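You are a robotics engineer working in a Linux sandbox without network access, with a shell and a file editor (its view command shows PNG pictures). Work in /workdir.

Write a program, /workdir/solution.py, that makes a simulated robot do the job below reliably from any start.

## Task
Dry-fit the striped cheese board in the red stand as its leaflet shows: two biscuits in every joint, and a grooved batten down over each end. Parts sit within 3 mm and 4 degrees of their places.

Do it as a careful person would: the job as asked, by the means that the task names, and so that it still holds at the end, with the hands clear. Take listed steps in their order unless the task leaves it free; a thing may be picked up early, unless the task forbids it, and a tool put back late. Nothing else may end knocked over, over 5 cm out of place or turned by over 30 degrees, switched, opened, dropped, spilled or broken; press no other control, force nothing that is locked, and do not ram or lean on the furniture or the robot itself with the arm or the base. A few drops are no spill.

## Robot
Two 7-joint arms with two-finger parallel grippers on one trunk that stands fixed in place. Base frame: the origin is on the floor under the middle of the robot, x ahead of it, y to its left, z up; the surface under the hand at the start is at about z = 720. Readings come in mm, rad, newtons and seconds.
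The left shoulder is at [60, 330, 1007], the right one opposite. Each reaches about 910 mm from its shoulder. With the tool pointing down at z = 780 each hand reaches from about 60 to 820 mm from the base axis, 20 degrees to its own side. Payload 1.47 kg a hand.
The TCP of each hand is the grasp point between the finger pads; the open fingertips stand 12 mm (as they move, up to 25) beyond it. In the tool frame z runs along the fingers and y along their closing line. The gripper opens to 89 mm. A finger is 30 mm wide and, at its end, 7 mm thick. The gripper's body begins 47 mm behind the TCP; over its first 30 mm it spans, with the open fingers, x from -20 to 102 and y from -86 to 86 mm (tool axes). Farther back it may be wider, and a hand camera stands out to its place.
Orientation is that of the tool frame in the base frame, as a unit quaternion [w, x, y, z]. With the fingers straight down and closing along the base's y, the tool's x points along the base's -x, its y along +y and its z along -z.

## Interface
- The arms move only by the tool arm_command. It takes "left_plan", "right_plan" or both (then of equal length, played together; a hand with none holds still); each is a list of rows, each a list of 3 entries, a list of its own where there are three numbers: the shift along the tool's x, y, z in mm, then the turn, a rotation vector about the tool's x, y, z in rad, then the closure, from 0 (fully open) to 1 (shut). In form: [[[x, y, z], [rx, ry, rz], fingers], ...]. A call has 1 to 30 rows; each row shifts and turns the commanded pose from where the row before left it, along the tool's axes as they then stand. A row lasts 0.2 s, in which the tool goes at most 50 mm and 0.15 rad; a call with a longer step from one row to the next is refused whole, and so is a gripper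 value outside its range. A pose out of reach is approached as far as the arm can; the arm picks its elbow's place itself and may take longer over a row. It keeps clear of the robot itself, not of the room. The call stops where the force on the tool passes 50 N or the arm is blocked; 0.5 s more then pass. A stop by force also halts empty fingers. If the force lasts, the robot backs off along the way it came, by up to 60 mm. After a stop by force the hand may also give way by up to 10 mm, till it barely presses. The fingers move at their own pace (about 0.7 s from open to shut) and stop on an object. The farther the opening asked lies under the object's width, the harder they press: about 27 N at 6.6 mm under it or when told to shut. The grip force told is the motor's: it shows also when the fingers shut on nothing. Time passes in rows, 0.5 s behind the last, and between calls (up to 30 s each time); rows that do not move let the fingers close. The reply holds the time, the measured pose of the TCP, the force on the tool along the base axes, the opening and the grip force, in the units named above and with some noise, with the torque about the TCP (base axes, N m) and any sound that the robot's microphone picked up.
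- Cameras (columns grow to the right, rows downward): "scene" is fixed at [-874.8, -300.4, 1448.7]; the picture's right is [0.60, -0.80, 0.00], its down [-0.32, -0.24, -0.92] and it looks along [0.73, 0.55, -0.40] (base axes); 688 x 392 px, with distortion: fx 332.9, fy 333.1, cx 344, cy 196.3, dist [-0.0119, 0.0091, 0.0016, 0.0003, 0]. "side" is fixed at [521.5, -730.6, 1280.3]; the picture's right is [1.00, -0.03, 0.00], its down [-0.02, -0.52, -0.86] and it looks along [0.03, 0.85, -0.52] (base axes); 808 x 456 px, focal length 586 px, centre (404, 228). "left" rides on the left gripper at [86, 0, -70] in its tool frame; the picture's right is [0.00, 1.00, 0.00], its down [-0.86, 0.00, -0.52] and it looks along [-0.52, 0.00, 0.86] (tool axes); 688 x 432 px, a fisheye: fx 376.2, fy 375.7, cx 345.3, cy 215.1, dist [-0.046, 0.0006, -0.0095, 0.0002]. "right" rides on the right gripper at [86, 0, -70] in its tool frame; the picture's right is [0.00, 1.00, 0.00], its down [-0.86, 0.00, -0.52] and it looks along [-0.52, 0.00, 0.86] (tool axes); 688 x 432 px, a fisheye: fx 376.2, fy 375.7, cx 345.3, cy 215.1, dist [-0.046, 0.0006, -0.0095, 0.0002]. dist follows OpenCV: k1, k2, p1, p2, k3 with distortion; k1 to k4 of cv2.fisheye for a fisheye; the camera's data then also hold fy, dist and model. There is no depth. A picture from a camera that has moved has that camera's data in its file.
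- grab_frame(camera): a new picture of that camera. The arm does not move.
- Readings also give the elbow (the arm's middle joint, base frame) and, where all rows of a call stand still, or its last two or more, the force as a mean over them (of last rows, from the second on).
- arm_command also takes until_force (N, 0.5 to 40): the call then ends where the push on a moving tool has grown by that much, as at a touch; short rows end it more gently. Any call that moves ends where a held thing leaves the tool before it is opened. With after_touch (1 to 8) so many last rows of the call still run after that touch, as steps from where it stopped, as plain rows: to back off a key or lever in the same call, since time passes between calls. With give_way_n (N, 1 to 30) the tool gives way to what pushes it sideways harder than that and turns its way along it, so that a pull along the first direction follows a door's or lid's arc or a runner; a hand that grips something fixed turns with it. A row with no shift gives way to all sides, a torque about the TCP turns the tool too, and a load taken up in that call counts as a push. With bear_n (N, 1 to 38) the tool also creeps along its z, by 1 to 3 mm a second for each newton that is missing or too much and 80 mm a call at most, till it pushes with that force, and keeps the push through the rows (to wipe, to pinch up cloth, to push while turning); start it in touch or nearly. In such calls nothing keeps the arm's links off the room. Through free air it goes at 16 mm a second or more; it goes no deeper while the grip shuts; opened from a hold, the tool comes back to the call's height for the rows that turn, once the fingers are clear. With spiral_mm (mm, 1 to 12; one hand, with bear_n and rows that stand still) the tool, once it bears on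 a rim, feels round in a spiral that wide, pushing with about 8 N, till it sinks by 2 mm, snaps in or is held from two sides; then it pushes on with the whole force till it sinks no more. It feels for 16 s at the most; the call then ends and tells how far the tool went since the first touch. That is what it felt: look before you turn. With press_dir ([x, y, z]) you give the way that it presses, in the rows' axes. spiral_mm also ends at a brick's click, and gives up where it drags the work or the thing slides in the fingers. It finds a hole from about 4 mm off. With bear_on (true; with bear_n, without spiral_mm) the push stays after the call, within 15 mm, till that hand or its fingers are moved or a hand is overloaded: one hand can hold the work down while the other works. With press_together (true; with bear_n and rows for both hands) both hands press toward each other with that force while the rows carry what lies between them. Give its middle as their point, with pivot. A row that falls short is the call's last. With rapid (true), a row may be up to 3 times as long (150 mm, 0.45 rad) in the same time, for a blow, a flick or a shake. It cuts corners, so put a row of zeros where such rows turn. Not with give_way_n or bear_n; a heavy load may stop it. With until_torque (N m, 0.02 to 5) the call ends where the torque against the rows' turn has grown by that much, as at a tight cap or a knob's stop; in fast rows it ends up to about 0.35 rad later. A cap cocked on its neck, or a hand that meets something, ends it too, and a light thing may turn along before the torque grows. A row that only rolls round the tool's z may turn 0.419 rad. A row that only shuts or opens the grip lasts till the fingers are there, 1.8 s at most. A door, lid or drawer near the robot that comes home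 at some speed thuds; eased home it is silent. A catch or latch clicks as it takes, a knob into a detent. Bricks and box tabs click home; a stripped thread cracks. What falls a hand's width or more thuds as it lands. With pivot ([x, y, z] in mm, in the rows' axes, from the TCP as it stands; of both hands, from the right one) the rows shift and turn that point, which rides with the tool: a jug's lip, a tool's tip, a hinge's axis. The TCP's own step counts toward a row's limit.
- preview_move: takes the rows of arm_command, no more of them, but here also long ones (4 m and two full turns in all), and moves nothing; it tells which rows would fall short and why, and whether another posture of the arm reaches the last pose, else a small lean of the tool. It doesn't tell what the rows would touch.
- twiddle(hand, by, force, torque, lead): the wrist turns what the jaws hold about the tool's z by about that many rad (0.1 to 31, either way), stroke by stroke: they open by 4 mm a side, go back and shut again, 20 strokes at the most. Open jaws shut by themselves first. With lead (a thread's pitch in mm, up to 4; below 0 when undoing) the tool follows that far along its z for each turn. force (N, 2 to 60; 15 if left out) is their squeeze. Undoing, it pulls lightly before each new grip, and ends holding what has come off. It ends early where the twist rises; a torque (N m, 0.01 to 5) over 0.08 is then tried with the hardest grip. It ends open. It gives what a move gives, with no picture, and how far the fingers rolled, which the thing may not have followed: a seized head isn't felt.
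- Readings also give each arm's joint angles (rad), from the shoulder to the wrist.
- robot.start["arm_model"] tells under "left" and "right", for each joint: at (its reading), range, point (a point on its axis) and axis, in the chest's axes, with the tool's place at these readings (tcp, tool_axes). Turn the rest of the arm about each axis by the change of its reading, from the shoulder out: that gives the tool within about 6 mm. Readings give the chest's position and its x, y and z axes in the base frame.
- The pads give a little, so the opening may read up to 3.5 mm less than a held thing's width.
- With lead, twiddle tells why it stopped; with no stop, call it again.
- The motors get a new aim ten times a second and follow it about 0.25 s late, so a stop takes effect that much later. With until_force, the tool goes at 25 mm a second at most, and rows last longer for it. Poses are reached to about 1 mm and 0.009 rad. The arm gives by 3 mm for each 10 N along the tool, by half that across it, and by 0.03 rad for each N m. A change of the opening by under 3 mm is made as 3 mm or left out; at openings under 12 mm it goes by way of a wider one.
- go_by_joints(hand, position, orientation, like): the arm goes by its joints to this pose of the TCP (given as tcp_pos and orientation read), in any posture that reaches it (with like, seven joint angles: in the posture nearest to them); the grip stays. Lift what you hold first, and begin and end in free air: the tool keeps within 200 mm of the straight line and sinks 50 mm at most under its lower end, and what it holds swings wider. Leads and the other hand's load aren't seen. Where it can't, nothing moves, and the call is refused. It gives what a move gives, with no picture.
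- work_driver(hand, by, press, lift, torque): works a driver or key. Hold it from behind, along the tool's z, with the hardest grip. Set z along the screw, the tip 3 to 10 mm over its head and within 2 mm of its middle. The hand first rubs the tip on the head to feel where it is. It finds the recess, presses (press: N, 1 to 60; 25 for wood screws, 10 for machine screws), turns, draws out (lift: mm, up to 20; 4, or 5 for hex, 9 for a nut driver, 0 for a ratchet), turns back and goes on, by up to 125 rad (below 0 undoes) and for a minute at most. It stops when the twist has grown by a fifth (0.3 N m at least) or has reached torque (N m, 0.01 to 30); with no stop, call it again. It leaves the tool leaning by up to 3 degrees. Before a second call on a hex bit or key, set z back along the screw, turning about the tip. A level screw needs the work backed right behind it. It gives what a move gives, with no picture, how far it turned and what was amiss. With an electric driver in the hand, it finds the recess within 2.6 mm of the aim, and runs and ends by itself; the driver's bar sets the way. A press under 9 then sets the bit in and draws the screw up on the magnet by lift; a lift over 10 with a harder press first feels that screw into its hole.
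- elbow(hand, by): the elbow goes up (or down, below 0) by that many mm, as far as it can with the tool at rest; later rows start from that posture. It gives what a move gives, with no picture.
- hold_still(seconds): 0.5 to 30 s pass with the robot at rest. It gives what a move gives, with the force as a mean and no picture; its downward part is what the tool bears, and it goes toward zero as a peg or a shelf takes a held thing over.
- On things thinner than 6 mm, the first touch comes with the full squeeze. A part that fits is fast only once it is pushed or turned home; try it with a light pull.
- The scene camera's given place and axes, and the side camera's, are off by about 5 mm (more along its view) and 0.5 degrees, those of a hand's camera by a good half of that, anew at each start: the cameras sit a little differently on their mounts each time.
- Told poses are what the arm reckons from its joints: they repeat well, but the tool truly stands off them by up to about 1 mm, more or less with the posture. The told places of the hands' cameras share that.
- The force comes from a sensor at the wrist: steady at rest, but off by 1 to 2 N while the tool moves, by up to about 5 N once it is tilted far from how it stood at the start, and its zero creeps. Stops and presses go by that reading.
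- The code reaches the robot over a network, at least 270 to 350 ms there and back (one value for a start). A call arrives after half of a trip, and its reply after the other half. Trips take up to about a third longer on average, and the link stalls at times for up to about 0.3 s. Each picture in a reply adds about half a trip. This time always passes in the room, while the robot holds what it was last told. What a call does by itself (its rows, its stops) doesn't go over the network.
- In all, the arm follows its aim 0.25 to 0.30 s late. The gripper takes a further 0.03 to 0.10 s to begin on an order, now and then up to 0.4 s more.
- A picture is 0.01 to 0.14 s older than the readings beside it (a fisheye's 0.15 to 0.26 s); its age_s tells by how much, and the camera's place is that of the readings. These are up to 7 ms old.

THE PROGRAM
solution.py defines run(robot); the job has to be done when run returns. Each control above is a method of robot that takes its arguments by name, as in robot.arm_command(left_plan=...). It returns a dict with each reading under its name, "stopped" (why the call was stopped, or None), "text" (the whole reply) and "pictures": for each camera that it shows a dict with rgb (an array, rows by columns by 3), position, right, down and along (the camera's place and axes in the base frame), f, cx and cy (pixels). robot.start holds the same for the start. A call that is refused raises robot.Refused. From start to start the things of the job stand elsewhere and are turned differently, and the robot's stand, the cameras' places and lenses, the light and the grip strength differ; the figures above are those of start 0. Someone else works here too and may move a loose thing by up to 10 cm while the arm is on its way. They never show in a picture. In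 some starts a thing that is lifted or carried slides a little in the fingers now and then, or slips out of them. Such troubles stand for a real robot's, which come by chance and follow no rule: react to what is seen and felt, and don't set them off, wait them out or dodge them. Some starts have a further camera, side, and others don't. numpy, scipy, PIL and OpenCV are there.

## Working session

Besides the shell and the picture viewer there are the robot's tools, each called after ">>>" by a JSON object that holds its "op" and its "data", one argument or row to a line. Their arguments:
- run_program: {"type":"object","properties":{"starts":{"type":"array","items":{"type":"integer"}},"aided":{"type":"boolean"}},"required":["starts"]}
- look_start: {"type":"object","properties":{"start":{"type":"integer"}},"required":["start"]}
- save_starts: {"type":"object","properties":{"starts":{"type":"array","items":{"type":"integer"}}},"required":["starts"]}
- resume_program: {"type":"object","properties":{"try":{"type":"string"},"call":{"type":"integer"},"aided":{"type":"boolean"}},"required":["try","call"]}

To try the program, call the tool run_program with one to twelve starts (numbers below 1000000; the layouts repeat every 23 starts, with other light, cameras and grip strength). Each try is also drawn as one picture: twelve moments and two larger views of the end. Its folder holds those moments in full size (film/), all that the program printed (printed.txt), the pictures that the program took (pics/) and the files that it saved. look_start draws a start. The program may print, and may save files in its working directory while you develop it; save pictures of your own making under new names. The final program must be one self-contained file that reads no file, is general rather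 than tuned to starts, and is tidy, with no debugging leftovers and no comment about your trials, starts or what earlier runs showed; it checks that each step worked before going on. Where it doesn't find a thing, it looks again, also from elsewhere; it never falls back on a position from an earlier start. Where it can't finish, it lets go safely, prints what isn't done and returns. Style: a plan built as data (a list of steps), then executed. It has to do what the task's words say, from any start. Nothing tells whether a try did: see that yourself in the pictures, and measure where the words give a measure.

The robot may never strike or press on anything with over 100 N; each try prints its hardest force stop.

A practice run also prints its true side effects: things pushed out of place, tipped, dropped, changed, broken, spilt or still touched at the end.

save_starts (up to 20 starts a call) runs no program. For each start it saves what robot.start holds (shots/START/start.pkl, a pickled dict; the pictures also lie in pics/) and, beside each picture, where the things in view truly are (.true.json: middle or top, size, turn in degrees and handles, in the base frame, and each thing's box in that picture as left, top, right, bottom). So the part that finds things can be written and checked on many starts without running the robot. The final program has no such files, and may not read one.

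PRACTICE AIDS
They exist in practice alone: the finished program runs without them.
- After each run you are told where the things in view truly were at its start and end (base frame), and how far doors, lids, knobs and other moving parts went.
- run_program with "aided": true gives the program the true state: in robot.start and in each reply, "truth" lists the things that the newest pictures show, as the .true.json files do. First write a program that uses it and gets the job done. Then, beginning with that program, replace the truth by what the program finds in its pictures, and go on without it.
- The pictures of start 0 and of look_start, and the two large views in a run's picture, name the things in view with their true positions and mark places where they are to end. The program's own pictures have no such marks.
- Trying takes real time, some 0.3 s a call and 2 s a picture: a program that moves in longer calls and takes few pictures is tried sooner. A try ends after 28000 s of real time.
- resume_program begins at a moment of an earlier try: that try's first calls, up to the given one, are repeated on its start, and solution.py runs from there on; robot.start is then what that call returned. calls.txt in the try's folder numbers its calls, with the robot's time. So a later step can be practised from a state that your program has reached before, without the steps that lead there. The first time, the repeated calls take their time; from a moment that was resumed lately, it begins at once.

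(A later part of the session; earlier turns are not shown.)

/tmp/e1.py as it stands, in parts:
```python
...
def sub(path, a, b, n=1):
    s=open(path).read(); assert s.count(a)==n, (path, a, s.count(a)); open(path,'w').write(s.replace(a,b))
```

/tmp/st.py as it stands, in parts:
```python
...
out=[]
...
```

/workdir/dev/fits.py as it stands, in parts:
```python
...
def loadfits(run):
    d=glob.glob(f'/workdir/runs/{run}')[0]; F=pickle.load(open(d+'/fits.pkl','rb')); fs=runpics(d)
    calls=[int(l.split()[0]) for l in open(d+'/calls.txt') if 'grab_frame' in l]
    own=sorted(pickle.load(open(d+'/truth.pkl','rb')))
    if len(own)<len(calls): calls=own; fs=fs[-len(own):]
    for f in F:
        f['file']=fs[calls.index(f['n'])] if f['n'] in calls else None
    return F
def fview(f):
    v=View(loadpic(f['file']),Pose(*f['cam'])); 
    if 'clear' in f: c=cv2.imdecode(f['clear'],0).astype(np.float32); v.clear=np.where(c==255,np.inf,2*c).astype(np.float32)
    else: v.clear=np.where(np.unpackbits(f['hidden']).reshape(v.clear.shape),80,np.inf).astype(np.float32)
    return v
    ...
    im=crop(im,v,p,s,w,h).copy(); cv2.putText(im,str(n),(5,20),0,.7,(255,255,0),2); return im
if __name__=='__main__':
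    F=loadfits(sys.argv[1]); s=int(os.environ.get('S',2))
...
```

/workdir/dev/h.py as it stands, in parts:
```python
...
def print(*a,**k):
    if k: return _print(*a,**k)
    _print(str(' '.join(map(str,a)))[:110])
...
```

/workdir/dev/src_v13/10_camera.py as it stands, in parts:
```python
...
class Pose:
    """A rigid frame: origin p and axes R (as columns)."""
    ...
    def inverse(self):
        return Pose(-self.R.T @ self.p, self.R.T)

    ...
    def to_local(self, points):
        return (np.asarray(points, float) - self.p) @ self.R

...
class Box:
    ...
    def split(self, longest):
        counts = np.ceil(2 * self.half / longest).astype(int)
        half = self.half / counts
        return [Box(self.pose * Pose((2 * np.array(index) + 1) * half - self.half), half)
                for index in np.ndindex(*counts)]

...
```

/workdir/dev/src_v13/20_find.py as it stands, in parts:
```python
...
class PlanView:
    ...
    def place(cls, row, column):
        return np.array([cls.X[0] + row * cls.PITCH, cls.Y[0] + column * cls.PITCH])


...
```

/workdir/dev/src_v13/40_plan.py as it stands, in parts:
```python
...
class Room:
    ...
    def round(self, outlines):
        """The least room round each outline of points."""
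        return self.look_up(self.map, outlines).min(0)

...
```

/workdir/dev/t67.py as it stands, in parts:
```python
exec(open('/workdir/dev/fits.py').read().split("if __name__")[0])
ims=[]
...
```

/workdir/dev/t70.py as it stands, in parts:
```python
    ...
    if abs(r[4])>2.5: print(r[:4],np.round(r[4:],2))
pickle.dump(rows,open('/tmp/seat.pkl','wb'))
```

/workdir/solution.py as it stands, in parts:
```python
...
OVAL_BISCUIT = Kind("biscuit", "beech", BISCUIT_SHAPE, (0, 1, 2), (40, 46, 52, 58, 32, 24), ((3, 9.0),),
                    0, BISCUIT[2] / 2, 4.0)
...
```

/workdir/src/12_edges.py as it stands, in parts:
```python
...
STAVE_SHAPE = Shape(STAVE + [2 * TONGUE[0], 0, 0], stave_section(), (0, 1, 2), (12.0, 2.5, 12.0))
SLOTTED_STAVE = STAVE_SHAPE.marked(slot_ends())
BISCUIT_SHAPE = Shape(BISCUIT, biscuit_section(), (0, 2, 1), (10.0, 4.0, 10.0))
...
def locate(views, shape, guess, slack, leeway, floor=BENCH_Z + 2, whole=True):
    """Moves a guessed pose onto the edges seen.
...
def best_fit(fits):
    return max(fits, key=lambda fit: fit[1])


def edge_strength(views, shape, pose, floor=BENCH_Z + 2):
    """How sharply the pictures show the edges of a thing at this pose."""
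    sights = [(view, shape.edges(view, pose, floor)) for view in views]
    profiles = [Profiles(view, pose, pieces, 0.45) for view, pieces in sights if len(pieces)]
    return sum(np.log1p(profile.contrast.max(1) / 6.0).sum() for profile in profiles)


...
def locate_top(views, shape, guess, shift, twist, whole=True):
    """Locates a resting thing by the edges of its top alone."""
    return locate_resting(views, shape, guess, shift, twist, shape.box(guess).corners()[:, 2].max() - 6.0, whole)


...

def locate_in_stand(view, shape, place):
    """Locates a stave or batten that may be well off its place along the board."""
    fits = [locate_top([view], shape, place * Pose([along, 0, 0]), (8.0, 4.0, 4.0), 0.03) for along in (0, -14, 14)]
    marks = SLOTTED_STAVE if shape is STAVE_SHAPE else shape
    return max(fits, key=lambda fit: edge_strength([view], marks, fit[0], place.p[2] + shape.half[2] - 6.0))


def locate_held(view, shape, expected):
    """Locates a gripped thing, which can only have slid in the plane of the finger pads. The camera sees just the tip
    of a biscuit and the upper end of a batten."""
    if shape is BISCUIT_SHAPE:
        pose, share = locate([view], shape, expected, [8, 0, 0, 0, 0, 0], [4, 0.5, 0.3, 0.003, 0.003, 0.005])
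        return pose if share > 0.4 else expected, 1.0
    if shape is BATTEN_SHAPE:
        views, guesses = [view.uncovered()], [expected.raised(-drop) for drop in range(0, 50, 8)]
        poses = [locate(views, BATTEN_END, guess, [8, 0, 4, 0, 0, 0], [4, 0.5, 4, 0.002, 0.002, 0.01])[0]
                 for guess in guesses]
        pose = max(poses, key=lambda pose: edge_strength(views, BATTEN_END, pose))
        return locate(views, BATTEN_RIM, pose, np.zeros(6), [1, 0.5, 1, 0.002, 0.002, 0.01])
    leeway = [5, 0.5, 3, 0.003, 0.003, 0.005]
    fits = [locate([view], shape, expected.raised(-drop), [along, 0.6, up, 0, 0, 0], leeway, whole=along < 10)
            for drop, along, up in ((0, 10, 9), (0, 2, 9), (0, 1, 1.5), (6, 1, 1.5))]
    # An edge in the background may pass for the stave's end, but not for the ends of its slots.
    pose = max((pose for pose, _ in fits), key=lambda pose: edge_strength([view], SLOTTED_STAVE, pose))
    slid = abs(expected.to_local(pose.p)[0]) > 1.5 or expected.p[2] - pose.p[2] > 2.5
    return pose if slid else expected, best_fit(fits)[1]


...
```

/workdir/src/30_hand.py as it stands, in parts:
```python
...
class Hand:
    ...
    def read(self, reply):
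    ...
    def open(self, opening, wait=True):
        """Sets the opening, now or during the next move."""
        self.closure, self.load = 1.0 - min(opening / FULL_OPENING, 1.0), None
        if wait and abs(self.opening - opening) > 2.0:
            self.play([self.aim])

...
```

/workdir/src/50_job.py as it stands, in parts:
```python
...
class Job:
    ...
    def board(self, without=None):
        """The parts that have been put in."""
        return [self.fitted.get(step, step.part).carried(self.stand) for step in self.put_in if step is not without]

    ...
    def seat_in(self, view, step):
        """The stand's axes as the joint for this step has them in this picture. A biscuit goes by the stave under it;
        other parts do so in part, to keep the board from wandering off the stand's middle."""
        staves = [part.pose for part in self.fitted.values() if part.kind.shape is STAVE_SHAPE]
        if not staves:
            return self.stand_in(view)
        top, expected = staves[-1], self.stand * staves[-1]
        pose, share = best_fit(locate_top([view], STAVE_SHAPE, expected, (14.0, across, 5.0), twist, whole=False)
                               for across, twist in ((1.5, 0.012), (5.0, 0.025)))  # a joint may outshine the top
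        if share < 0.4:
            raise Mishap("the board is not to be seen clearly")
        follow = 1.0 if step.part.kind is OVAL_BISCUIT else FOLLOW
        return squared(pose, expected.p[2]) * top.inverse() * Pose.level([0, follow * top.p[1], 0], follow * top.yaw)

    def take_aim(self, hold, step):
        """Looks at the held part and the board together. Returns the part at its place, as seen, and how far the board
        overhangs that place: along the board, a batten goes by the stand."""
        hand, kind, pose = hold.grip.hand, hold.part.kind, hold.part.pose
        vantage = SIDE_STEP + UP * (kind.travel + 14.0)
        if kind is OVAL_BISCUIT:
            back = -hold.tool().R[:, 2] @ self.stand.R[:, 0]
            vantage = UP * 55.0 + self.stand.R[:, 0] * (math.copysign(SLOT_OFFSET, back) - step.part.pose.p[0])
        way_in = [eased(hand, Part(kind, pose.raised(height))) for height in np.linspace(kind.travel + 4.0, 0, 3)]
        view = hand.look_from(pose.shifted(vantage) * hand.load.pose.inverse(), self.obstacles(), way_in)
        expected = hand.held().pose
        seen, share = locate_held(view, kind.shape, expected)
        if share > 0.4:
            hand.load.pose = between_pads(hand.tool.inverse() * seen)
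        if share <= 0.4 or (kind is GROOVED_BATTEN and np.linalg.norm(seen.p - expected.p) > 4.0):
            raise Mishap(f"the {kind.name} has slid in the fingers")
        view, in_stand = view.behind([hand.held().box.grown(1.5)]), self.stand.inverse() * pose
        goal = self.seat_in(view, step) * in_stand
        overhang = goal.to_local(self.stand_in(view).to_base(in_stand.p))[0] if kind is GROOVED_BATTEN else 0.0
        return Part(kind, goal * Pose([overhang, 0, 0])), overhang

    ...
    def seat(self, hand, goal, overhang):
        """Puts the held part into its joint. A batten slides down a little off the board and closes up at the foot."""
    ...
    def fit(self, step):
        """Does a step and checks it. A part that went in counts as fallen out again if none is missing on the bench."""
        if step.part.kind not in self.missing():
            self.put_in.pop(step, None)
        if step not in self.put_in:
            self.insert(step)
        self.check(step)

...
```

View /workdir/pics/a.png

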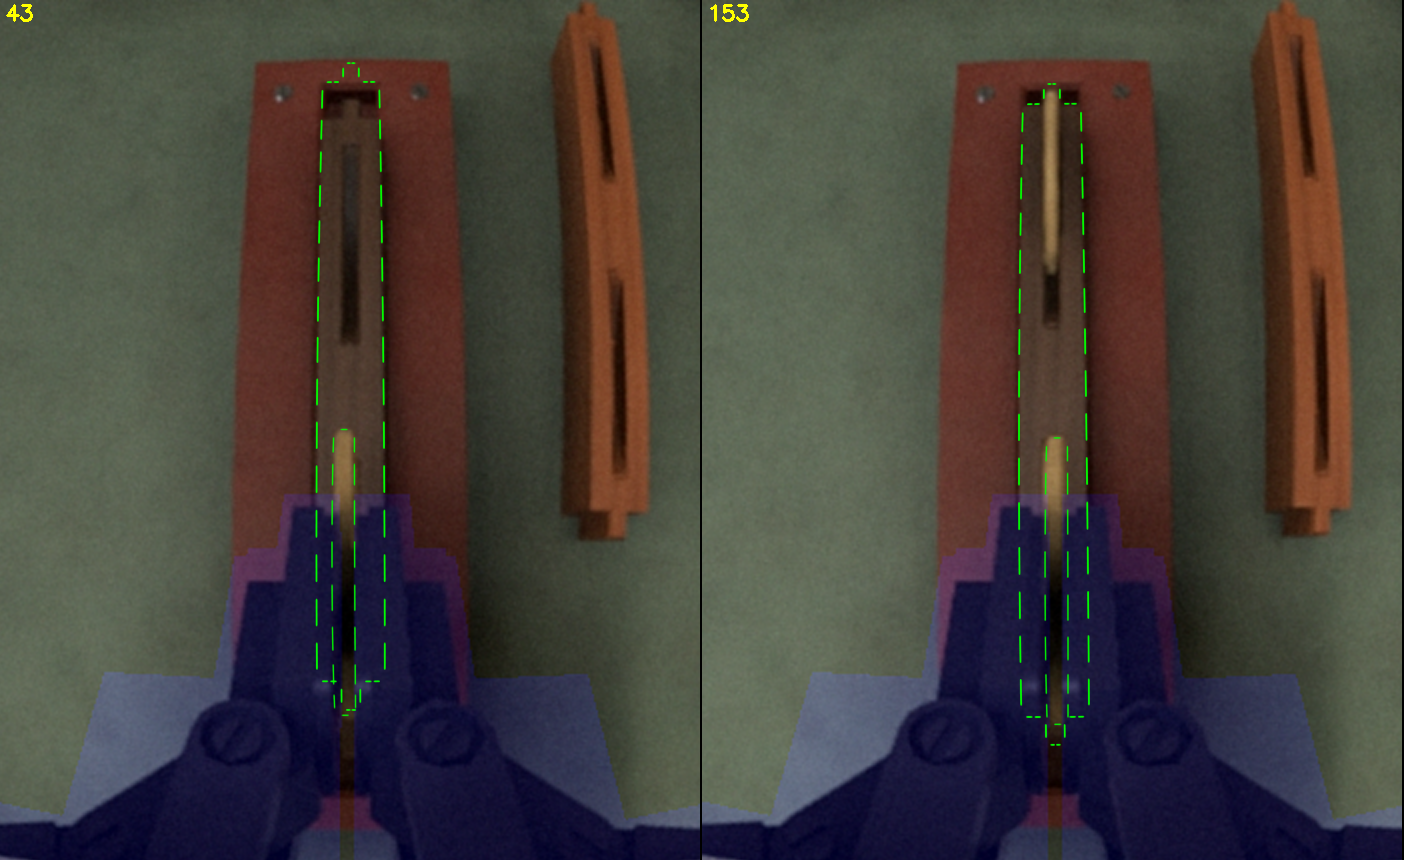

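```bash
cd /workdir; cat > dev/t71.py <<'E'
exec(open('/workdir/dev/fits.py').read().split("if __name__")[0])
import random
from multiprocessing import Pool
rows=pickle.load(open('/tmp/seat.pkl','rb'))
random.seed(1)
rows=[r for r in rows if r[3]==0 or abs(r[4])>2.5 or random.random()<0.35]
runs=sorted({r[0] for r in rows})
def work(run):
    F=loadfits(run); out=[]
    for r in rows:
        if r[0]!=run: continue
        f=F[r[2]]
        if not f['file']: continue
        v=fview(f); g=Pose(*f['guess']); res=[]
        for shape in (STAVE_SHAPE,SLOTTED_STAVE):
          for along in (14.0,3.0):
            for across,twist in ((1.5,0.012),(5.0,0.025)):
                p,q=locate_top([v],shape,g,(along,across,5.0),twist,whole=False)
                res.append([*g.to_local(p.p),q,edge_strength([v],SLOTTED_STAVE,p,g.p[2]+11),edge_strength([v],STAVE_SHAPE,p,g.p[2]+11)])
        out.append((r,np.array(res)))
    return out
with Pool(2) as P: R=sum(P.map(work,runs,1),[])
pickle.dump(R,open('/tmp/seat2.pkl','wb')); print(len(R))
E
export OMP_NUM_THREADS=1 OPENBLAS_NUM_THREADS=1; time python3 dev/t71.py
```

```text
386
real	2m8.718s
user	3m48.838s
sys	0m10.735s
```

```bash
cd /workdir; cat > dev/t72.py <<'E'
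import pickle,numpy as np
np.set_printoptions(precision=1,suppress=True,linewidth=200)
R=pickle.load(open('/tmp/seat2.pkl','rb'))
def A(x): return x[:2][x[:2,3].argmax()]
def B(x):
    c=x[:4]; return c[c[:,4].argmax()]
def C(x): return x[4:6][x[4:6,3].argmax()]
def D(x):
    c=x[4:8]; return c[c[:,4].argmax()]
def E(x):
    c=np.array([x[k:k+2][x[k:k+2,3].argmax()] for k in (0,2)]); return c[c[:,4].argmax()]
def G(x):
    c=np.array([x[k:k+2][x[k:k+2,3].argmax()] for k in (4,6)]); return c[c[:,4].argmax()]
M=dict(A=A,B=B,C=C,D=D,E=E,G=G)
for name,m in M.items():
    for lv in ((0,),(1,2,3),(4,)):
        a=np.array([m(x) for r,x in R if r[3] in lv and not (r[0] in('045_start95','032_start66','031_start57','045_start84'))])
        print(name,lv,len(a),'along',np.percentile(abs(a[:,0]),[50,90,99,100]),'across',np.percentile(abs(a[:,1]),[50,90,99,100]),'q',np.percentile(a[:,3],[0,1,10]).round(2).tolist())
for r,x in R:
    v=np.array([m(x)[0] for m in M.values()])
    if np.ptp(v)>2 or abs(v).max()>6: print(r[0],r[1],r[3],v,'q',[round(m(x)[3],2) for m in M.values()])
E
python3 dev/t72.py
```

```text
A (0,) 133 along [ 0.5  1.4  4.3 14.8] across [0.4 1.1 1.6 2.2] q [0.57, 0.62, 0.67]
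A (1, 2, 3) 156 along [0.6 1.7 3.1 3.2] across [0.5 1.1 2.1 2.3] q [0.5, 0.65, 0.67]
A (4,) 51 along [ 1.1  3.3  8.1 12.2] across [0.8 1.5 2.1 2.4] q [0.6, 0.6, 0.75]
B (0,) 133 along [0.5 1.4 2.3 2.5] across [0.4 1.1 1.5 2.2] q [0.57, 0.62, 0.67]
B (1, 2, 3) 156 along [0.6 1.7 3.1 3.2] across [0.5 1.1 2.1 2.3] q [0.5, 0.65, 0.67]
B (4,) 51 along [1.1 2.9 3.9 4. ] across [0.8 1.5 2.2 2.4] q [0.6, 0.6, 0.75]
C (0,) 133 along [0.8 1.9 2.5 3.8] across [0.5 1.2 2.3 2.8] q [0.58, 0.65, 0.73]
C (1, 2, 3) 156 along [0.9 2.2 3.3 4. ] across [0.5 1.4 2.2 2.8] q [0.5, 0.59, 0.69]
C (4,) 51 along [ 1.   3.4  7.9 11.6] across [0.8 1.5 2.1 2.4] q [0.41, 0.41, 0.44]
D (0,) 133 along [0.8 1.9 2.5 3.8] across [0.5 1.2 2.3 2.8] q [0.58, 0.6, 0.72]
D (1, 2, 3) 156 along [0.9 2.2 3.3 4. ] across [0.5 1.4 2.2 2.8] q [0.5, 0.61, 0.69]
D (4,) 51 along [0.7 3.  4.1 4.2] across [0.8 1.5 2.2 2.4] q [0.41, 0.41, 0.44]
E (0,) 133 along [0.5 1.4 2.3 2.5] across [0.4 1.1 1.5 2.2] q [0.57, 0.62, 0.67]
E (1, 2, 3) 156 along [0.6 1.7 3.1 3.2] across [0.5 1.1 2.1 2.3] q [0.5, 0.65, 0.67]
E (4,) 51 along [1.1 2.9 3.9 4. ] across [0.8 1.5 2.2 2.4] q [0.6, 0.6, 0.75]
G (0,) 133 along [0.8 1.9 2.5 3.8] across [0.5 1.2 2.3 2.8] q [0.58, 0.6, 0.73]
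G (1, 2, 3) 156 along [0.9 2.2 3.3 4. ] across [0.5 1.4 2.2 2.8] q [0.5, 0.62, 0.69]
G (4,) 51 along [0.7 3.  4.1 4.2] across [0.8 1.5 2.2 2.4] q [0.41, 0.41, 0.44]
030_start50 249 4 [-1.5 -1.5 -3.  -0.3 -1.5 -0.3] q [np.float64(0.83), np.float64(0.83), np.float64(0.67), np.float64(0.5), np.float64(0.83), np.float64(0.5)]
031_start57 386 4 [9.7 9.7 9.7 9.7 9.7 9.7] q [np.float64(0.82), np.float64(0.82), np.float64(0.47), np.float64(0.47), np.float64(0.82), np.float64(0.47)]
031_start57 453 4 [ 9.6  9.6 -0.  -0.   9.6 -0. ] q [np.float64(0.64), np.float64(0.64), np.float64(0.94), np.float64(0.56), np.float64(0.64), np.float64(0.94)]
031_start57 499 4 [13.1 -4.3 -3.7 -3.4 -4.3 -3.5] q [np.float64(0.83), np.float64(0.83), np.float64(0.75), np.float64(0.83), np.float64(0.83), np.float64(0.83)]
032_start66 325 4 [2.7 2.7 0.  0.  2.7 0. ] q [np.float64(1.0), np.float64(1.0), np.float64(0.94), np.float64(0.94), np.float64(1.0), np.float64(0.94)]
032_start66 399 4 [-11.8  -2.   -9.9  -2.   -2.   -2. ] q [np.float64(0.5), np.float64(1.0), np.float64(0.44), np.float64(0.69), np.float64(1.0), np.float64(0.69)]
032_start66 465 4 [-13.1 -13.1  -0.   -0.  -13.1  -0. ] q [np.float64(0.67), np.float64(0.67), np.float64(0.97), np.float64(0.97), np.float64(0.67), np.float64(0.97)]
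032_start66 527 4 [-12.6 -12.6  -0.7  -0.7 -12.6  -0.7] q [np.float64(0.89), np.float64(0.89), np.float64(0.4), np.float64(0.4), np.float64(0.89), np.float64(0.4)]
032_start66 597 4 [-10. -10.   0.  -0. -10.  -0.] q [np.float64(0.67), np.float64(0.67), np.float64(1.0), np.float64(0.93), np.float64(0.67), np.float64(0.93)]
032_start66 663 4 [-15.2 -15.2   0.    0.  -15.2   0. ] q [np.float64(1.0), np.float64(1.0), np.float64(0.93), np.float64(0.93), np.float64(1.0), np.float64(0.93)]
035_start79 73 0 [0.1 0.1 3.8 3.8 0.1 3.8] q [np.float64(1.0), np.float64(1.0), np.float64(0.8), np.float64(0.8), np.float64(1.0), np.float64(0.8)]
035_start88 362 4 [-2.2 -2.2  0.  -0.  -2.2  0. ] q [np.float64(0.92), np.float64(0.92), np.float64(0.92), np.float64(0.92), np.float64(0.92), np.float64(0.92)]
035_start89 116 0 [-5.2 -0.8 -1.7 -1.7 -0.8 -1.7] q [np.float64(1.0), np.float64(1.0), np.float64(0.9), np.float64(0.9), np.float64(1.0), np.float64(0.9)]
035_start95 50 0 [14.8 -0.5 -0.6 -0.5 -0.5 -0.5] q [np.float64(0.62), np.float64(1.0), np.float64(0.71), np.float64(0.58), np.float64(1.0), np.float64(0.58)]
036_start83 454 4 [-12.2  -2.6 -11.6  -2.5  -2.6  -2.5] q [np.float64(0.8), np.float64(0.89), np.float64(0.5), np.float64(0.59), np.float64(0.89), np.float64(0.59)]
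036_start85 48 0 [-0.6 -0.6  2.1  2.1 -0.6  2.1] q [np.float64(0.86), np.float64(0.86), np.float64(0.73), np.float64(0.73), np.float64(0.86), np.float64(0.73)]
036_start85 404 4 [3.4 0.1 3.4 3.5 0.1 3.4] q [np.float64(1.0), np.float64(0.75), np.float64(0.5), np.float64(0.5), np.float64(0.75), np.float64(0.5)]
045_start111 344 2 [ 1.3  1.3 -0.2  2.3  1.3  2.3] q [np.float64(1.0), np.float64(1.0), np.float64(0.92), np.float64(1.0), np.float64(1.0), np.float64(1.0)]
045_start111 430 4 [-1.1 -1.1  1.2  1.2 -1.1  1.2] q [np.float64(0.95), np.float64(0.95), np.float64(0.83), np.float64(0.83), np.float64(0.95), np.float64(0.83)]
045_start64 60 0 [ 0.1  0.1 -2.  -2.   0.1 -2. ] q [np.float64(1.0), np.float64(1.0), np.float64(1.0), np.float64(1.0), np.float64(1.0), np.float64(1.0)]
045_start64 327 4 [-2.2 -2.2  0.   0.  -2.2  0. ] q [np.float64(0.6), np.float64(0.6), np.float64(1.0), np.float64(1.0), np.float64(0.6), np.float64(1.0)]
045_start84 137 0 [ 3.   3.  13.6 13.6  3.  13.6] q [np.float64(0.7), np.float64(0.7), np.float64(0.58), np.float64(0.58), np.float64(0.7), np.float64(0.58)]
045_start95 43 0 [13.3 -1.1 -1.  -1.  -1.1 -1. ] q [np.float64(0.67), np.float64(1.0), np.float64(1.0), np.float64(1.0), np.float64(1.0), np.float64(1.0)]
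045_start95 89 0 [-0.   3.5 14.4  3.1  3.5  3.1] q [np.float64(1.0), np.float64(1.0), np.float64(0.7), np.float64(0.7), np.float64(1.0), np.float64(0.7)]
045_start95 113 0 [-5.   3.4  3.1  3.1  3.4  3.1] q [np.float64(0.71), np.float64(0.83), np.float64(0.91), np.float64(0.91), np.float64(0.83), np.float64(0.91)]
045_start95 115 0 [12.1 12.   0.   3.4 12.1  3.3] q [np.float64(0.67), np.float64(0.67), np.float64(1.0), np.float64(0.5), np.float64(0.67), np.float64(0.6)]
045_start95 153 0 [ 2.9  2.9 12.9  1.8  2.9  1.8] q [np.float64(0.95), np.float64(0.95), np.float64(0.42), np.float64(0.9), np.float64(0.95), np.float64(0.9)]
045_start95 161 0 [-1.9 -1.9  1.   1.  -1.9  1. ] q [np.float64(0.58), np.float64(0.58), np.float64(0.76), np.float64(0.76), np.float64(0.58), np.float64(0.76)]
045_start95 175 0 [-3.3 -0.1 -0.2 -0.2 -0.1 -0.2] q [np.float64(0.5), np.float64(0.69), np.float64(0.77), np.float64(0.77), np.float64(0.69), np.float64(0.77)]
045_start95 189 0 [-4.4  3.2  3.2  3.2  3.2  3.2] q [np.float64(0.5), np.float64(0.9), np.float64(0.78), np.float64(0.78), np.float64(0.9), np.float64(0.78)]
045_start95 198 0 [9.7 2.4 2.4 2.4 2.4 2.4] q [np.float64(0.83), np.float64(1.0), np.float64(0.83), np.float64(0.83), np.float64(1.0), np.float64(0.83)]
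```

```bash
cd /workdir; python3 - <<'E'
exec(open('/tmp/e1.py').read())
sub('src/12_edges.py','''def locate_in_stand(view, shape, place):
    """Locates a stave or batten that may be well off its place along the board."""
    fits = [locate_top([view], shape, place * Pose([along, 0, 0]), (8.0, 4.0, 4.0), 0.03) for along in (0, -14, 14)]
    marks = SLOTTED_STAVE if shape is STAVE_SHAPE else shape
    return max(fits, key=lambda fit: edge_strength([view], marks, fit[0], place.p[2] + shape.half[2] - 6.0))
''','''def sharpest_top(view, shape, place, fits):
    """The fit whose top shows best. Another edge may pass for a stave's end, but not for the ends of its slots."""
    marks = SLOTTED_STAVE if shape is STAVE_SHAPE else shape
    return max(fits, key=lambda fit: edge_strength([view], marks, fit[0], place.p[2] + shape.half[2] - 6.0))


def locate_in_stand(view, shape, place):
    """Locates a stave or batten that may be well off its place along the board."""
    fits = [locate_top([view], shape, place * Pose([along, 0, 0]), (8.0, 4.0, 4.0), 0.03) for along in (0, -14, 14)]
    return sharpest_top(view, shape, place, fits)


def locate_top_stave(view, expected):
    """Locates the board's topmost stave, which may be partly hidden. A joint below may outshine its top."""
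    fits = [best_fit(locate_top([view], STAVE_SHAPE, expected, (along, across, 5.0), twist, whole=False)
                     for across, twist in ((1.5, 0.012), (5.0, 0.025))) for along in (14.0, 3.0)]
    return sharpest_top(view, STAVE_SHAPE, expected, fits)
''')
sub('src/50_job.py','''        pose, share = best_fit(locate_top([view], STAVE_SHAPE, expected, (14.0, across, 5.0), twist, whole=False)
                               for across, twist in ((1.5, 0.012), (5.0, 0.025)))  # a joint may outshine the top
''','''        pose, share = locate_top_stave(view, expected)
''')
sub('src/12_edges.py','''    # An edge in the background may pass for the stave's end, but not for the ends of its slots.
''','')
E
dev/build.sh
cat > dev/t73.py <<'E'
exec(open('/workdir/dev/fits.py').read().split("if __name__")[0])
from multiprocessing import Pool
runs=[d.split('/')[-1] for d in sorted(glob.glob('/workdir/runs/03[1256]*'))+sorted(glob.glob('/workdir/runs/045*'))]
def work(run):
    try: F=loadfits(run)
    except Exception: return []
    out=[]
    for f in F:
        if f['shape']!='biscuit' or abs(f['slack'][0]-4)>.01 or abs(f['slack'][1]-.6)>.01 or not f['file']: continue
        v=fview(f); g=Pose(*f['guess']); res=[]
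        for a in (0,-8,8,-16,16):
            p,q=locate([v],BISCUIT_SHAPE,g*Pose([a,0,0]),[4,.6,0,0,0,0],[3,0.4,0.7,0.02,0.02,0.004],g.p[2]-1)
            res.append([*g.to_local(p.p),q,edge_strength([v],BISCUIT_SHAPE,p,g.p[2]-1),*(1000*Rotation.from_matrix((g.inverse()*p).R).as_rotvec())])
        out.append((run,f['n'],np.array(res)))
    return out
with Pool(2) as P: R=sum(P.map(work,runs,1),[])
pickle.dump(R,open('/tmp/bis.pkl','wb')); print(len(R))
np.set_printoptions(precision=1)
for run,n,x in R:
    k=x[:,4].argmax()
    if abs(x[k,0]-x[0,0])>1.5 or abs(x[0,0])>3: print(run,n,x[0],'|',x[k])
a=np.array([x[0] for _,_,x in R]); print(np.percentile(abs(a),[1,10,50,90,99,100],axis=0))
E
export OMP_NUM_THREADS=1 OPENBLAS_NUM_THREADS=1; time python3 dev/t73.py
```

```text
497
031_start51 107 [-0.6 -0.2 -0.2  1.  35.8 57.4 21.4 -4. ] | [  4.1   0.7   0.7   0.4  37.5  11.8 -34.5   1.7]
031_start51 211 [-1.4 -0.5 -0.1  0.  37.2 24.7 -0.5 -0.6] | [  4.3   0.6   1.1   0.5  39.2   6.7 -29.9   1.7]
031_start52 67 [  7.9   0.4   0.1   0.   44.6 -15.8 -18.5  -2.4] | [  7.9   0.4   0.1   0.   44.6 -15.8 -18.5  -2.4]
031_start52 69 [  6.1   0.4  -0.2   1.   45.7   0.4 -33.2  -7.3] | [  6.1   0.4  -0.2   1.   45.7   0.4 -33.2  -7.3]
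031_start52 71 [ 8.3  0.5  0.1  0.  42.7 -7.3 -1.7  0.2] | [ 8.2  0.5  0.   0.5 42.8 -4.1 -4.8 -0.2]
031_start52 118 [ 0.3 -0.5  0.3  0.9 34.7 56.5 -3.   1. ] | [-21.1   1.3  -0.2   0.5  35.5   2.5  -6.8  -0.9]
031_start54 335 [ 3.  -0.2  0.4  1.  40.  55.5 41.6 -4.6] | [ 3.  -0.2  0.4  1.  40.  55.5 41.6 -4.6]
031_start59 393 [-0.1 -0.5  0.6  1.  39.2 46.5 -0.1  1.9] | [-3.5  0.4  1.1  0.6 40.3 27.2 34.3 -1.8]
031_start62 107 [ -2.8  -0.5   0.3   0.5  33.5  47.8 -17.8   1.2] | [ -4.7  -1.    0.7   0.9  35.   27.7 -62.5   5.7]
031_start62 224 [ -2.1  -0.3   0.5   0.5  34.9  32.6 -48.7   4.3] | [-3.7  0.8  0.1  0.5 35.6  4.6 -9.6  0.1]
031_start62 241 [ -2.1  -0.2   0.5   0.5  37.   53.9 -38.5   3.3] | [-0.4 -0.3  0.5  0.5 37.  43.1  1.  -0.5]
032_start54 113 [ 3.   0.3 -0.1  0.5 41.8 29.6 -9.9  1.7] | [ 5.   0.5 -0.5  1.  41.9 39.9  9.2 -4.4]
032_start57 103 [ 4.2 -0.4  0.5  0.5 31.7 49.5 39.7 -4.2] | [-20.4   0.6   0.9   0.5  32.1  -8.1  46.1  -1.2]
032_start57 320 [  3.7  -0.3  -0.1   0.   29.1 -15.   -3.2  -1.2] | [ -9.5  -0.2   0.4   0.6  31.   25.8 -13.3  -1.5]
032_start57 322 [  2.9  -0.4   0.1   0.5  29.1 -15.7  -1.9  -1.3] | [ -1.7  -0.1   0.1   0.5  32.4 -11.6 -18.3  -4.9]
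032_start63 120 [ 0.7 -0.6  0.4  0.5 31.3 48.1 13.9 -2.1] | [  4.5   0.3   0.    0.5  31.4 -18.8  34.7  -3.2]
032_start63 243 [ -0.7  -0.2  -0.    0.9  33.   42.6 -41.8   3.6] | [  3.5   0.2   0.5   0.7  34.8 -29.8  19.9  -1.1]
032_start64 50 [  4.2   0.9   0.7   1.   51.6 -11.9 -43.8  -2.8] | [  4.2   0.9   0.7   1.   51.6 -11.9 -43.8  -2.8]
032_start64 52 [  4.6   0.6   0.8   1.   50.2  -9.  -31.   -2.7] | [  4.6   0.6   0.8   1.   50.2  -9.  -31.1  -2.7]
032_start66 122 [-1.9  0.   0.3  0.9 39.2 33.1 12.2 -2.8] | [ 3.5  1.   0.6  0.7 39.2  2.2 13.9 -1.8]
032_start68 70 [ 3.4  0.3 -0.1  0.5 47.5  3.4  5.6  2.5] | [ 3.4  0.3 -0.1  0.5 47.5  3.4  5.6  2.5]
032_start68 152 [  0.9  -0.7   0.8   0.9  36.7  39.5 -14.5   3.2] | [ 4.  -0.5  0.7  0.9 38.2 54.1 54.5 -5.3]
032_start70 130 [-3.2  0.8  0.2  0.5 39.5 26.9 22.7 -1.5] | [-3.2  0.8  0.2  0.5 39.5 26.9 22.7 -1.5]
032_start71 221 [ -4.   -0.2   0.1   0.9  35.7  37.4 -41.8   4.8] | [ -4.1  -0.4   0.3   0.9  37.6  35.4 -43.4   4.9]
032_start72 102 [  1.1   0.1  -0.3   0.9  35.1  39.7 -10.8   0. ] | [-3.5  0.8  0.9  0.6 35.8 19.   5.   0.8]
032_start72 201 [  0.2  -0.    0.1   1.   34.4  55.7 -20.2   2.8] | [-6.   1.2  0.2  0.4 35.1  4.8 19.3 -2. ]
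035_start73 118 [ 3.3 -0.2  0.4  0.5 34.4 46.5  9.4 -0.4] | [-3.5  1.1  0.9  0.6 35.4 20.3 29.  -2.4]
035_start73 120 [ 3.4  0.1  0.1  0.5 37.2  9.7  3.7 -1.1] | [  1.8   0.    0.4   1.   37.4  13.4 -16.    4.7]
035_start75 100 [ 1.  -0.3 -0.   0.  33.9 43.  -0.4  0.4] | [ -5.5   1.2  -0.1   0.6  34.6   4.2 -23.8   0.6]
035_start75 102 [  0.5   0.5  -0.6   0.9  33.1  38.7 -21.2   0.6] | [ 4.2  0.3  0.3  0.5 34.7 43.4 28.3 -5.2]
035_start75 119 [ 1.1 -0.5  0.5  0.5 35.3 48.9 18.9 -0.9] | [-5.2  1.6 -0.3  0.7 35.8 19.  17.4 -3.4]
035_start76 99 [ 1.3 -0.3  0.   0.5 35.6 46.3 37.9 -4.7] | [ -2.3  -0.5   0.5   0.9  37.9  47.4 -40.2   3.5]
035_start78 104 [ 3.3 -0.7  1.2  1.  38.1 37.3 21.3  0.5] | [ 3.3 -0.6  1.1  1.  38.1 38.  21.1  0.5]
035_start78 106 [ 3.5  0.5 -0.3  0.9 40.7 28.   8.9 -4.1] | [ 5.2  0.4  0.2  0.5 41.1 32.8 25.1 -5.5]
035_start78 132 [ 0.7  0.4 -0.2  1.  36.9 43.1 -4.6  0.4] | [ 3.4 -0.3  0.9  0.9 40.4 35.1 54.8 -5. ]
035_start78 238 [-0.2 -0.3  0.7  0.9 39.1 55.8 -4.   2.2] | [ 3.7 -0.1 -0.   0.9 39.2 49.6 80.5 -8.7]
035_start79 114 [ 3.4 -0.2 -0.2  0.9 34.3 33.1 61.7 -6.7] | [-3.6  0.6  0.7  0.6 36.7 22.9 15.6 -0.8]
035_start79 219 [ 1.7  0.3 -0.4  0.9 34.7 60.4 17.  -2.6] | [ -5.5   1.5   0.1   0.6  35.1   7.4 -15.6   0.1]
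035_start80 214 [ 2.8 -0.4  0.7  0.5 36.5 43.4 46.7 -4.5] | [-5.4  1.7 -0.3  0.6 36.5 18.2  1.7 -2.1]
035_start88 256 [-0.1 -0.  -0.1  1.  38.6 24.5 10.9 -3.3] | [-4.5 -0.5 -0.1  0.8 38.6 -2.6 25.6 -0.8]
035_start89 123 [  3.7  -0.8   0.9   1.   49.4  26.9 -51.5   3.1] | [  3.7  -0.8   0.9   1.   49.4  27.  -51.4   3.1]
035_start89 125 [  4.6  -0.4   0.4   0.5  46.4   9.1 -29.4   3.2] | [  4.6  -0.4   0.4   0.5  46.4   9.1 -29.5   3.2]
035_start89 169 [ -3.2  -0.4   0.5   0.5  34.7  43.6 -43.5   4.3] | [ 4.   0.3  0.5  0.6 34.8 -5.5 22.6 -3.5]
035_start95 50 [-3.7 -1.2 -0.   0.5 26.4  3.2  3.  -0.6] | [-15.6   0.8   0.4   1.   45.6 -19.4  17.3   2.4]
035_start95 105 [-4.3 -0.2  0.5  0.9 31.9 44.8 25.6 -1.6] | [-4.3 -0.2  0.5  0.9 31.9 44.8 25.6 -1.6]
035_start95 107 [-4.4  0.1  0.9  0.9 32.7 33.8 18.5  0.7] | [-4.4  0.1  0.9  0.9 32.7 33.8 18.5  0.7]
035_start95 134 [ 3.3 -0.2  0.8  0.9 33.2 34.2  3.9  2.3] | [ 3.3 -0.2  0.8  0.9 33.2 34.2  3.9  2.3]
035_start95 136 [  3.8   0.1  -0.    0.9  35.8  30.5 -10.1   1.2] | [  3.8   0.1  -0.    0.9  35.8  30.5 -10.1   1.2]
035_start95 232 [  0.3  -0.1   0.6   0.9  30.3  62.7 -14.2   3.7] | [ 2.  -0.1  0.5  0.5 31.3 53.2 20.  -0.7]
036_start81 228 [ 3.2  0.1 -0.2  1.  34.2 65.7 23.7 -3.3] | [ 2.4 -0.3 -0.3  0.  34.2 39.5 12.3 -1.3]
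036_start82 111 [ -0.7  -1.    0.9   0.9  32.2  31.7 -22.9  -0.9] | [-20.9   0.7   0.8   0.8  33.1   0.8  26.   -3.6]
036_start83 142 [-3.1  0.2  0.8  0.8 37.1 31.7 28.3 -2.1] | [-3.1  0.2  0.8  0.8 37.1 31.8 28.5 -2.1]
036_start83 251 [  0.7  -0.6  -0.5   1.   35.8  41.7 -19.7  -0.1] | [-3.8  0.6  0.6  0.8 37.1 42.6 26.4 -2. ]
036_start84 263 [  3.5   0.1   0.9   0.7  34.7  25.1 -24.7   0.6] | [  3.5   0.1   0.9   0.7  34.7  25.1 -24.7   0.6]
036_start84 265 [ -3.7  -0.   -0.1   1.   38.6  39.  -31.3   6.5] | [ -3.7  -0.   -0.1   1.   38.6  39.1 -31.2   6.5]
036_start84 277 [-2.3  0.1 -0.8  0.9 35.7 17.1 25.8 -1.1] | [-5.   0.3 -0.8  1.  36.4 26.2  0.9  3.9]
036_start84 289 [-1.  -0.6  0.   0.5 33.4 40.  18.5 -3.8] | [ 4.5  0.7 -0.1  0.7 34.9 24.9 22.2 -1.5]
036_start85 212 [  1.1  -0.7   0.6   0.8  31.7  25.8 -11.8  -1.6] | [-4.4  1.8  0.   0.6 33.3 50.9 18.2 -1.2]
036_start86 208 [-0.1 -0.5  0.4  1.  38.9 50.  -2.4 -0.4] | [ 5.   0.9 -0.2  0.8 39.1 18.1 27.8 -2.6]
045_start64 117 [ 1.  -0.5  0.2  0.  36.7 35.9 -0.4  0.4] | [-3.8  0.8  0.9  0.7 37.2 33.6 19.4 -0.4]
045_start84 125 [ -1.6   1.    0.9   0.9  41.1  27.9 -38.9   1.6] | [ 3.   1.5  0.4  0.9 41.4 51.4 62.6 -7.2]
045_start84 145 [-3.9 -0.8 -0.5  0.5 36.6 -3.2 15.5 -2.1] | [-11.7   0.1   0.1   0.5  44.3  27.4  -7.6   0.4]
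045_start84 147 [ -3.4   0.4  -0.3   0.9  43.9  56.4  62.8 -14.3] | [-9.7 -0.1  0.   1.  45.7 11.5 27.  -5. ]
045_start84 157 [-5.8 -0.4 -0.   1.  46.5 28.3 47.4 -4.9] | [-5.8 -0.3 -0.1  1.  46.5 29.1 47.4 -4.9]
045_start84 159 [-5.9 -0.4 -0.2  0.5 49.4  9.9 26.7 -5.4] | [-5.9 -0.4 -0.2  0.5 49.4  9.9 26.7 -5.4]
045_start84 423 [-0.8  0.2 -0.5  1.  37.8  7.5 13.5 -0.7] | [ -3.2  -0.2   0.8   0.9  38.    5.7 -28.8   3.4]
045_start95 57 [ 4.5  1.2 -0.   0.4 27.9 -1.  -0.9  1. ] | [ 20.4  -1.    0.2   0.   34.5 -18.3  -1.3  -0.6]
045_start95 59 [  1.2   1.   -0.    0.5  30.8 -17.8   1.5  -0.2] | [ 11.7  -0.5   0.9   0.9  38.1 -48.7 -68.1 -11.3]
045_start95 85 [  4.7   1.    0.    0.4  27.4   0.1 -41.6  -4.6] | [ 20.3  -1.5  -0.2   0.9  34.2  -4.6 -11.6  -4.2]
045_start95 87 [ 4.3  1.  -0.1  0.  30.9 14.9 -1.3 -0.5] | [ 19.1  -0.5   0.2   0.5  37.1  12.4 -34.8  -6.5]
045_start95 89 [-1.6 -0.5 -0.3  0.4 23.6  4.2 -5.6 -2.5] | [ 23.6  -1.    0.7   0.9  33.9  -9.2 -37.   -2.7]
045_start95 111 [  4.5   1.5   0.7   0.5  28.9   2.9 -18.7   0.4] | [ 20.8  -1.3   0.2   0.5  34.7 -10.2  -1.8  -0.8]
045_start95 113 [  3.8   1.2   1.1   0.4  32.8  11.6 -27.9  -2.4] | [ 22.   -0.5  -0.3   0.6  37.7  10.3 -28.6  -9.2]
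045_start95 115 [ 4.8  0.5 -0.4  0.6 30.5 11.2 42.1  4.1] | [12.6 -1.2 -0.5  0.9 34.7 -0.1  2.2 -3.9]
045_start95 141 [ 0.7 -0.3 -0.4  0.6 23.5 11.7 49.7  2.8] | [17.4  0.2 -0.1  0.5 30.7  3.  20.9  2.1]
045_start95 161 [  5.1   1.1  -0.5   1.   45.2 -28.8   8.4  -0.6] | [  5.1   1.1  -0.5   1.   45.2 -29.3   8.2  -0.5]
045_start95 177 [-4.   0.6  0.   1.  46.5 -1.5 28.4  6.6] | [-4.   0.6  0.   1.  46.5 -1.5 28.4  6.6]
045_start95 248 [ 2.  -0.2  0.2  0.5 30.7 41.6 -4.6  0.6] | [-4.5  0.6  1.1  0.6 31.5  7.6 25.7 -0.6]
045_start95 250 [ 1.7  0.1  0.5  1.  32.8 36.2 -4.6  3.5] | [ 3.5  0.   1.   1.  33.  41.5 18.3 -0.5]
045_start95 262 [ -0.9  -0.7   0.6   0.5  29.5  32.9 -12.    3. ] | [-21.4   1.2  -0.    0.5  30.5  12.9  37.5  -4.2]
045_start95 286 [  2.2   0.4  -0.1   0.8  30.3  52.9 -19.9   3.3] | [ 5.2 -0.2  0.5  0.8 30.5 30.9 38.2 -3.1]
045_start95 288 [ 4.4  0.3  0.2  0.5 32.2 17.3  9.6 -0.7] | [ 4.4  0.3  0.2  0.5 32.2 17.3  9.6 -0.7]
045_start95 298 [-3.9 -0.   0.8  0.5 29.3 -1.2  7.8  0.2] | [20.8  0.2  0.7  0.2 31.5  4.4 -9.   1. ]
045_start95 434 [ 2.  -0.1  0.3  0.5 28.9 47.3 14.3 -0.5] | [-4.2  1.2 -0.1  0.  29.3 -0.9 -2.4  0.1]
[[ 0.   0.   0.   0.  28.8  1.4  0.1  0. ]
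 [ 0.1  0.2  0.1  0.5 32.9 15.8  1.4  0.4]
 [ 0.6  0.6  0.5  1.  40.2 30.   9.3  1.7]
 [ 2.8  1.1  0.9  1.  49.1 48.1 24.4  3.7]
 [ 5.2  1.4  1.1  1.  53.  61.9 48.4  6.5]
 [ 8.3  1.5  1.2  1.  54.1 66.2 62.8 14.3]]
real	1m35.385s
user	2m52.659s
sys	0m0.859s
```

```bash
cd /workdir; python3 - <<'E'
exec(open('/tmp/e1.py').read())
sub('src/12_edges.py','''def locate_held(view, shape, expected):''','''def locate_in_slot(view, place):
    """Locates a biscuit in its slot. A fit well off the slot's middle counts only if it shows clearly better."""
    slack, leeway, floor = [4, 0.6, 0, 0, 0, 0], [3, 0.4, 0.7, 0.02, 0.02, 0.004], place.p[2] - 1.0
    middle, *others = (locate([view], BISCUIT_SHAPE, place * Pose([along, 0, 0]), slack, leeway, floor)
                       for along in (0, -8, 8, -16, 16))
    return max(middle, *others,
               key=lambda fit: edge_strength([view], BISCUIT_SHAPE, fit[0], floor) * (1.15 if fit is middle else 1.0))


def locate_held(view, shape, expected):''')
sub('src/50_job.py','''        if kind is OVAL_BISCUIT:
            leeway = [3, 0.4, 0.7, 0.02, 0.02, 0.004]
            pose, share = locate([view], kind.shape, place, [4, 0.6, 0, 0, 0, 0], leeway, place.p[2] - 1.0)
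        else:
            pose, share = locate_in_stand(view, kind.shape, place)
''','''        pose, share = locate_in_slot(view, place) if kind is OVAL_BISCUIT else locate_in_stand(view, kind.shape, place)
''')
import pickle,numpy as np
np.set_printoptions(precision=1,suppress=True,linewidth=200)
for run,n,x in pickle.load(open('/tmp/bis.pkl','rb')):
    k=(x[:,4]*[1.15,1,1,1,1]).argmax()
    if k: print(run,n,x[0,:5],x[k,:5])
E
dev/build.sh; awk 'length>120' solution.py; python3 -m pyflakes solution.py 2>&1 | head; cat dev/all.sh; cat > /tmp/t.py <<'E'
exec(open('/workdir/dev/fits.py').read().split("if __name__")[0])
F=loadfits('045_start95')
for f in F:
    if f['n'] in (43,57,59,153,161,141):
        v=fview(f); g=Pose(*f['guess'])
        if f['shape']=='biscuit' and f['slack'][0]==4: p,q=locate_in_slot(v,g); print(f['n'],'slot',g.to_local(p.p),q)
        if f['shape']=='stave' and f['slack'][1]==1.5: p,q=locate_top_stave(v,g); print(f['n'],'stave',g.to_local(p.p),q)
E
python3 /tmp/t.py; export OMP_NUM_THREADS=1; time bash dev/all.sh | tail -25
```

```text
035_start95 50 [-3.7 -1.2 -0.   0.5 26.4] [-15.6   0.8   0.4   1.   45.6]
045_start84 145 [-3.9 -0.8 -0.5  0.5 36.6] [-11.7   0.1   0.1   0.5  44.3]
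045_start95 57 [ 4.5  1.2 -0.   0.4 27.9] [20.4 -1.   0.2  0.  34.5]
045_start95 59 [ 1.2  1.  -0.   0.5 30.8] [11.7 -0.5  0.9  0.9 38.1]
045_start95 85 [ 4.7  1.   0.   0.4 27.4] [20.3 -1.5 -0.2  0.9 34.2]
045_start95 87 [ 4.3  1.  -0.1  0.  30.9] [19.1 -0.5  0.2  0.5 37.1]
045_start95 89 [-1.6 -0.5 -0.3  0.4 23.6] [23.6 -1.   0.7  0.9 33.9]
045_start95 111 [ 4.5  1.5  0.7  0.5 28.9] [20.8 -1.3  0.2  0.5 34.7]
045_start95 113 [ 3.8  1.2  1.1  0.4 32.8] [22.  -0.5 -0.3  0.6 37.7]
045_start95 141 [ 0.7 -0.3 -0.4  0.6 23.5] [17.4  0.2 -0.1  0.5 30.7]
python3.13: No module named pyflakes
cd /workdir; (python3 dev/fake.py 0 1 2 3 4 5 6 7 8 9 10 11 > /tmp/a.txt 2>&1 &  python3 dev/fake.py 12 13 14 15 16 17 18 19 20 21 22 > /tmp/b.txt 2>&1; wait); cat /tmp/a.txt /tmp/b.txt | cut -c1-500
43 stave [-1.12  1.64 -0.74] 1.0
57 stave [-1.1   2.24  0.38] 0.6666666666666666
57 slot [20.41 -1.04  0.21] 0.0
59 stave [-0.25  1.98 -0.01] 0.8333333333333334
59 slot [11.73 -0.47  0.91] 0.875
141 stave [3.96 2.17 0.12] 0.8333333333333334
141 slot [17.36  0.19 -0.1 ] 0.5
153 stave [2.86 2.59 0.27] 0.9545454545454546
161 stave [-1.95  3.02 -2.04] 0.5833333333333334
161 slot [ 5.14  1.09 -0.49] 1.0
10 t 503 cpu 11 Pche[600. -30.]60 Jr-0.1 Jr-0.1 Jl0.7 Pbat[570.  -0.]-119
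The board is dry-fitted.
11 t 496 cpu 11 Jr-0.1 Jr-0.1*left_biscuit_of_joint_ Jr-0.1 Jr-0.1 Pbat[ 570. -170.]89 Jr-0.1*left_batten Pbat[570.  -0.]-119
The board is dry-fitted.
12 t 488 cpu 10 Jr-0.1 Jl-0.1 Pbat[570.   0.]-119
The board is dry-fitted.
13 t 488 cpu 10 Jr-0.1 Jr-0.1*left_biscuit_of_joint_ Pbat[570.  -0.]-119
The board is dry-fitted.
14 t 494 cpu 9 Jr-0.1 Jr-0.1 Jl-0.1 Pbat[570.  -0.]-119
The board is dry-fitted.
15 t 476 cpu 9 Pche[530. 210.]90 Pbat[570.  30.]59
The board is dry-fitted.
16 t 488 cpu 9 Jr-0.1 Jr-0.1 Pbat[570.  40.]59 Jl0.7
The board is dry-fitted.
17 t 481 cpu 9 Jr-0.1*left_biscuit_of_joint_ Pbat[570.  10.]-119
The board is dry-fitted.
18 t 483 cpu 9 Jr-0.1 Pbat[570.  -0.]-119
The board is dry-fitted.
19 t 551 cpu 12 Jl-0.1*stave_2,_the_maple_sta Jr-0.1*right_biscuit_of_joint Jr-0.1 Jl-0.1*stave_4,_the_maple_sta Jl-0.1*stave_5,_the_plain_wal Pbat[610. -80.]89 Jr-0.1 Pbat[640.   0.]29 Jl-0.1*left_batten
The board is dry-fitted.
20 t 490 cpu 10 Jr-0.1*left_biscuit_of_joint_ Jl-0.1 Jl-0.1 Pbat[570.  10.]-119
The board is dry-fitted.
21 t 505 cpu 11 Pche[610.  30.]60 Jl-0.1 Jr-0.1 Pbat[570.  -0.]-119
The board is dry-fitted.
22 t 501 cpu 10 Jl-0.1 Jl-0.1*stave_1,_the_slotted_w Jr-0.1 Jl-0.1 Jl-0.1 Pbat[570.   0.]-119
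real	2m4.204s
user	3m50.231s
sys	0m2.437s
```

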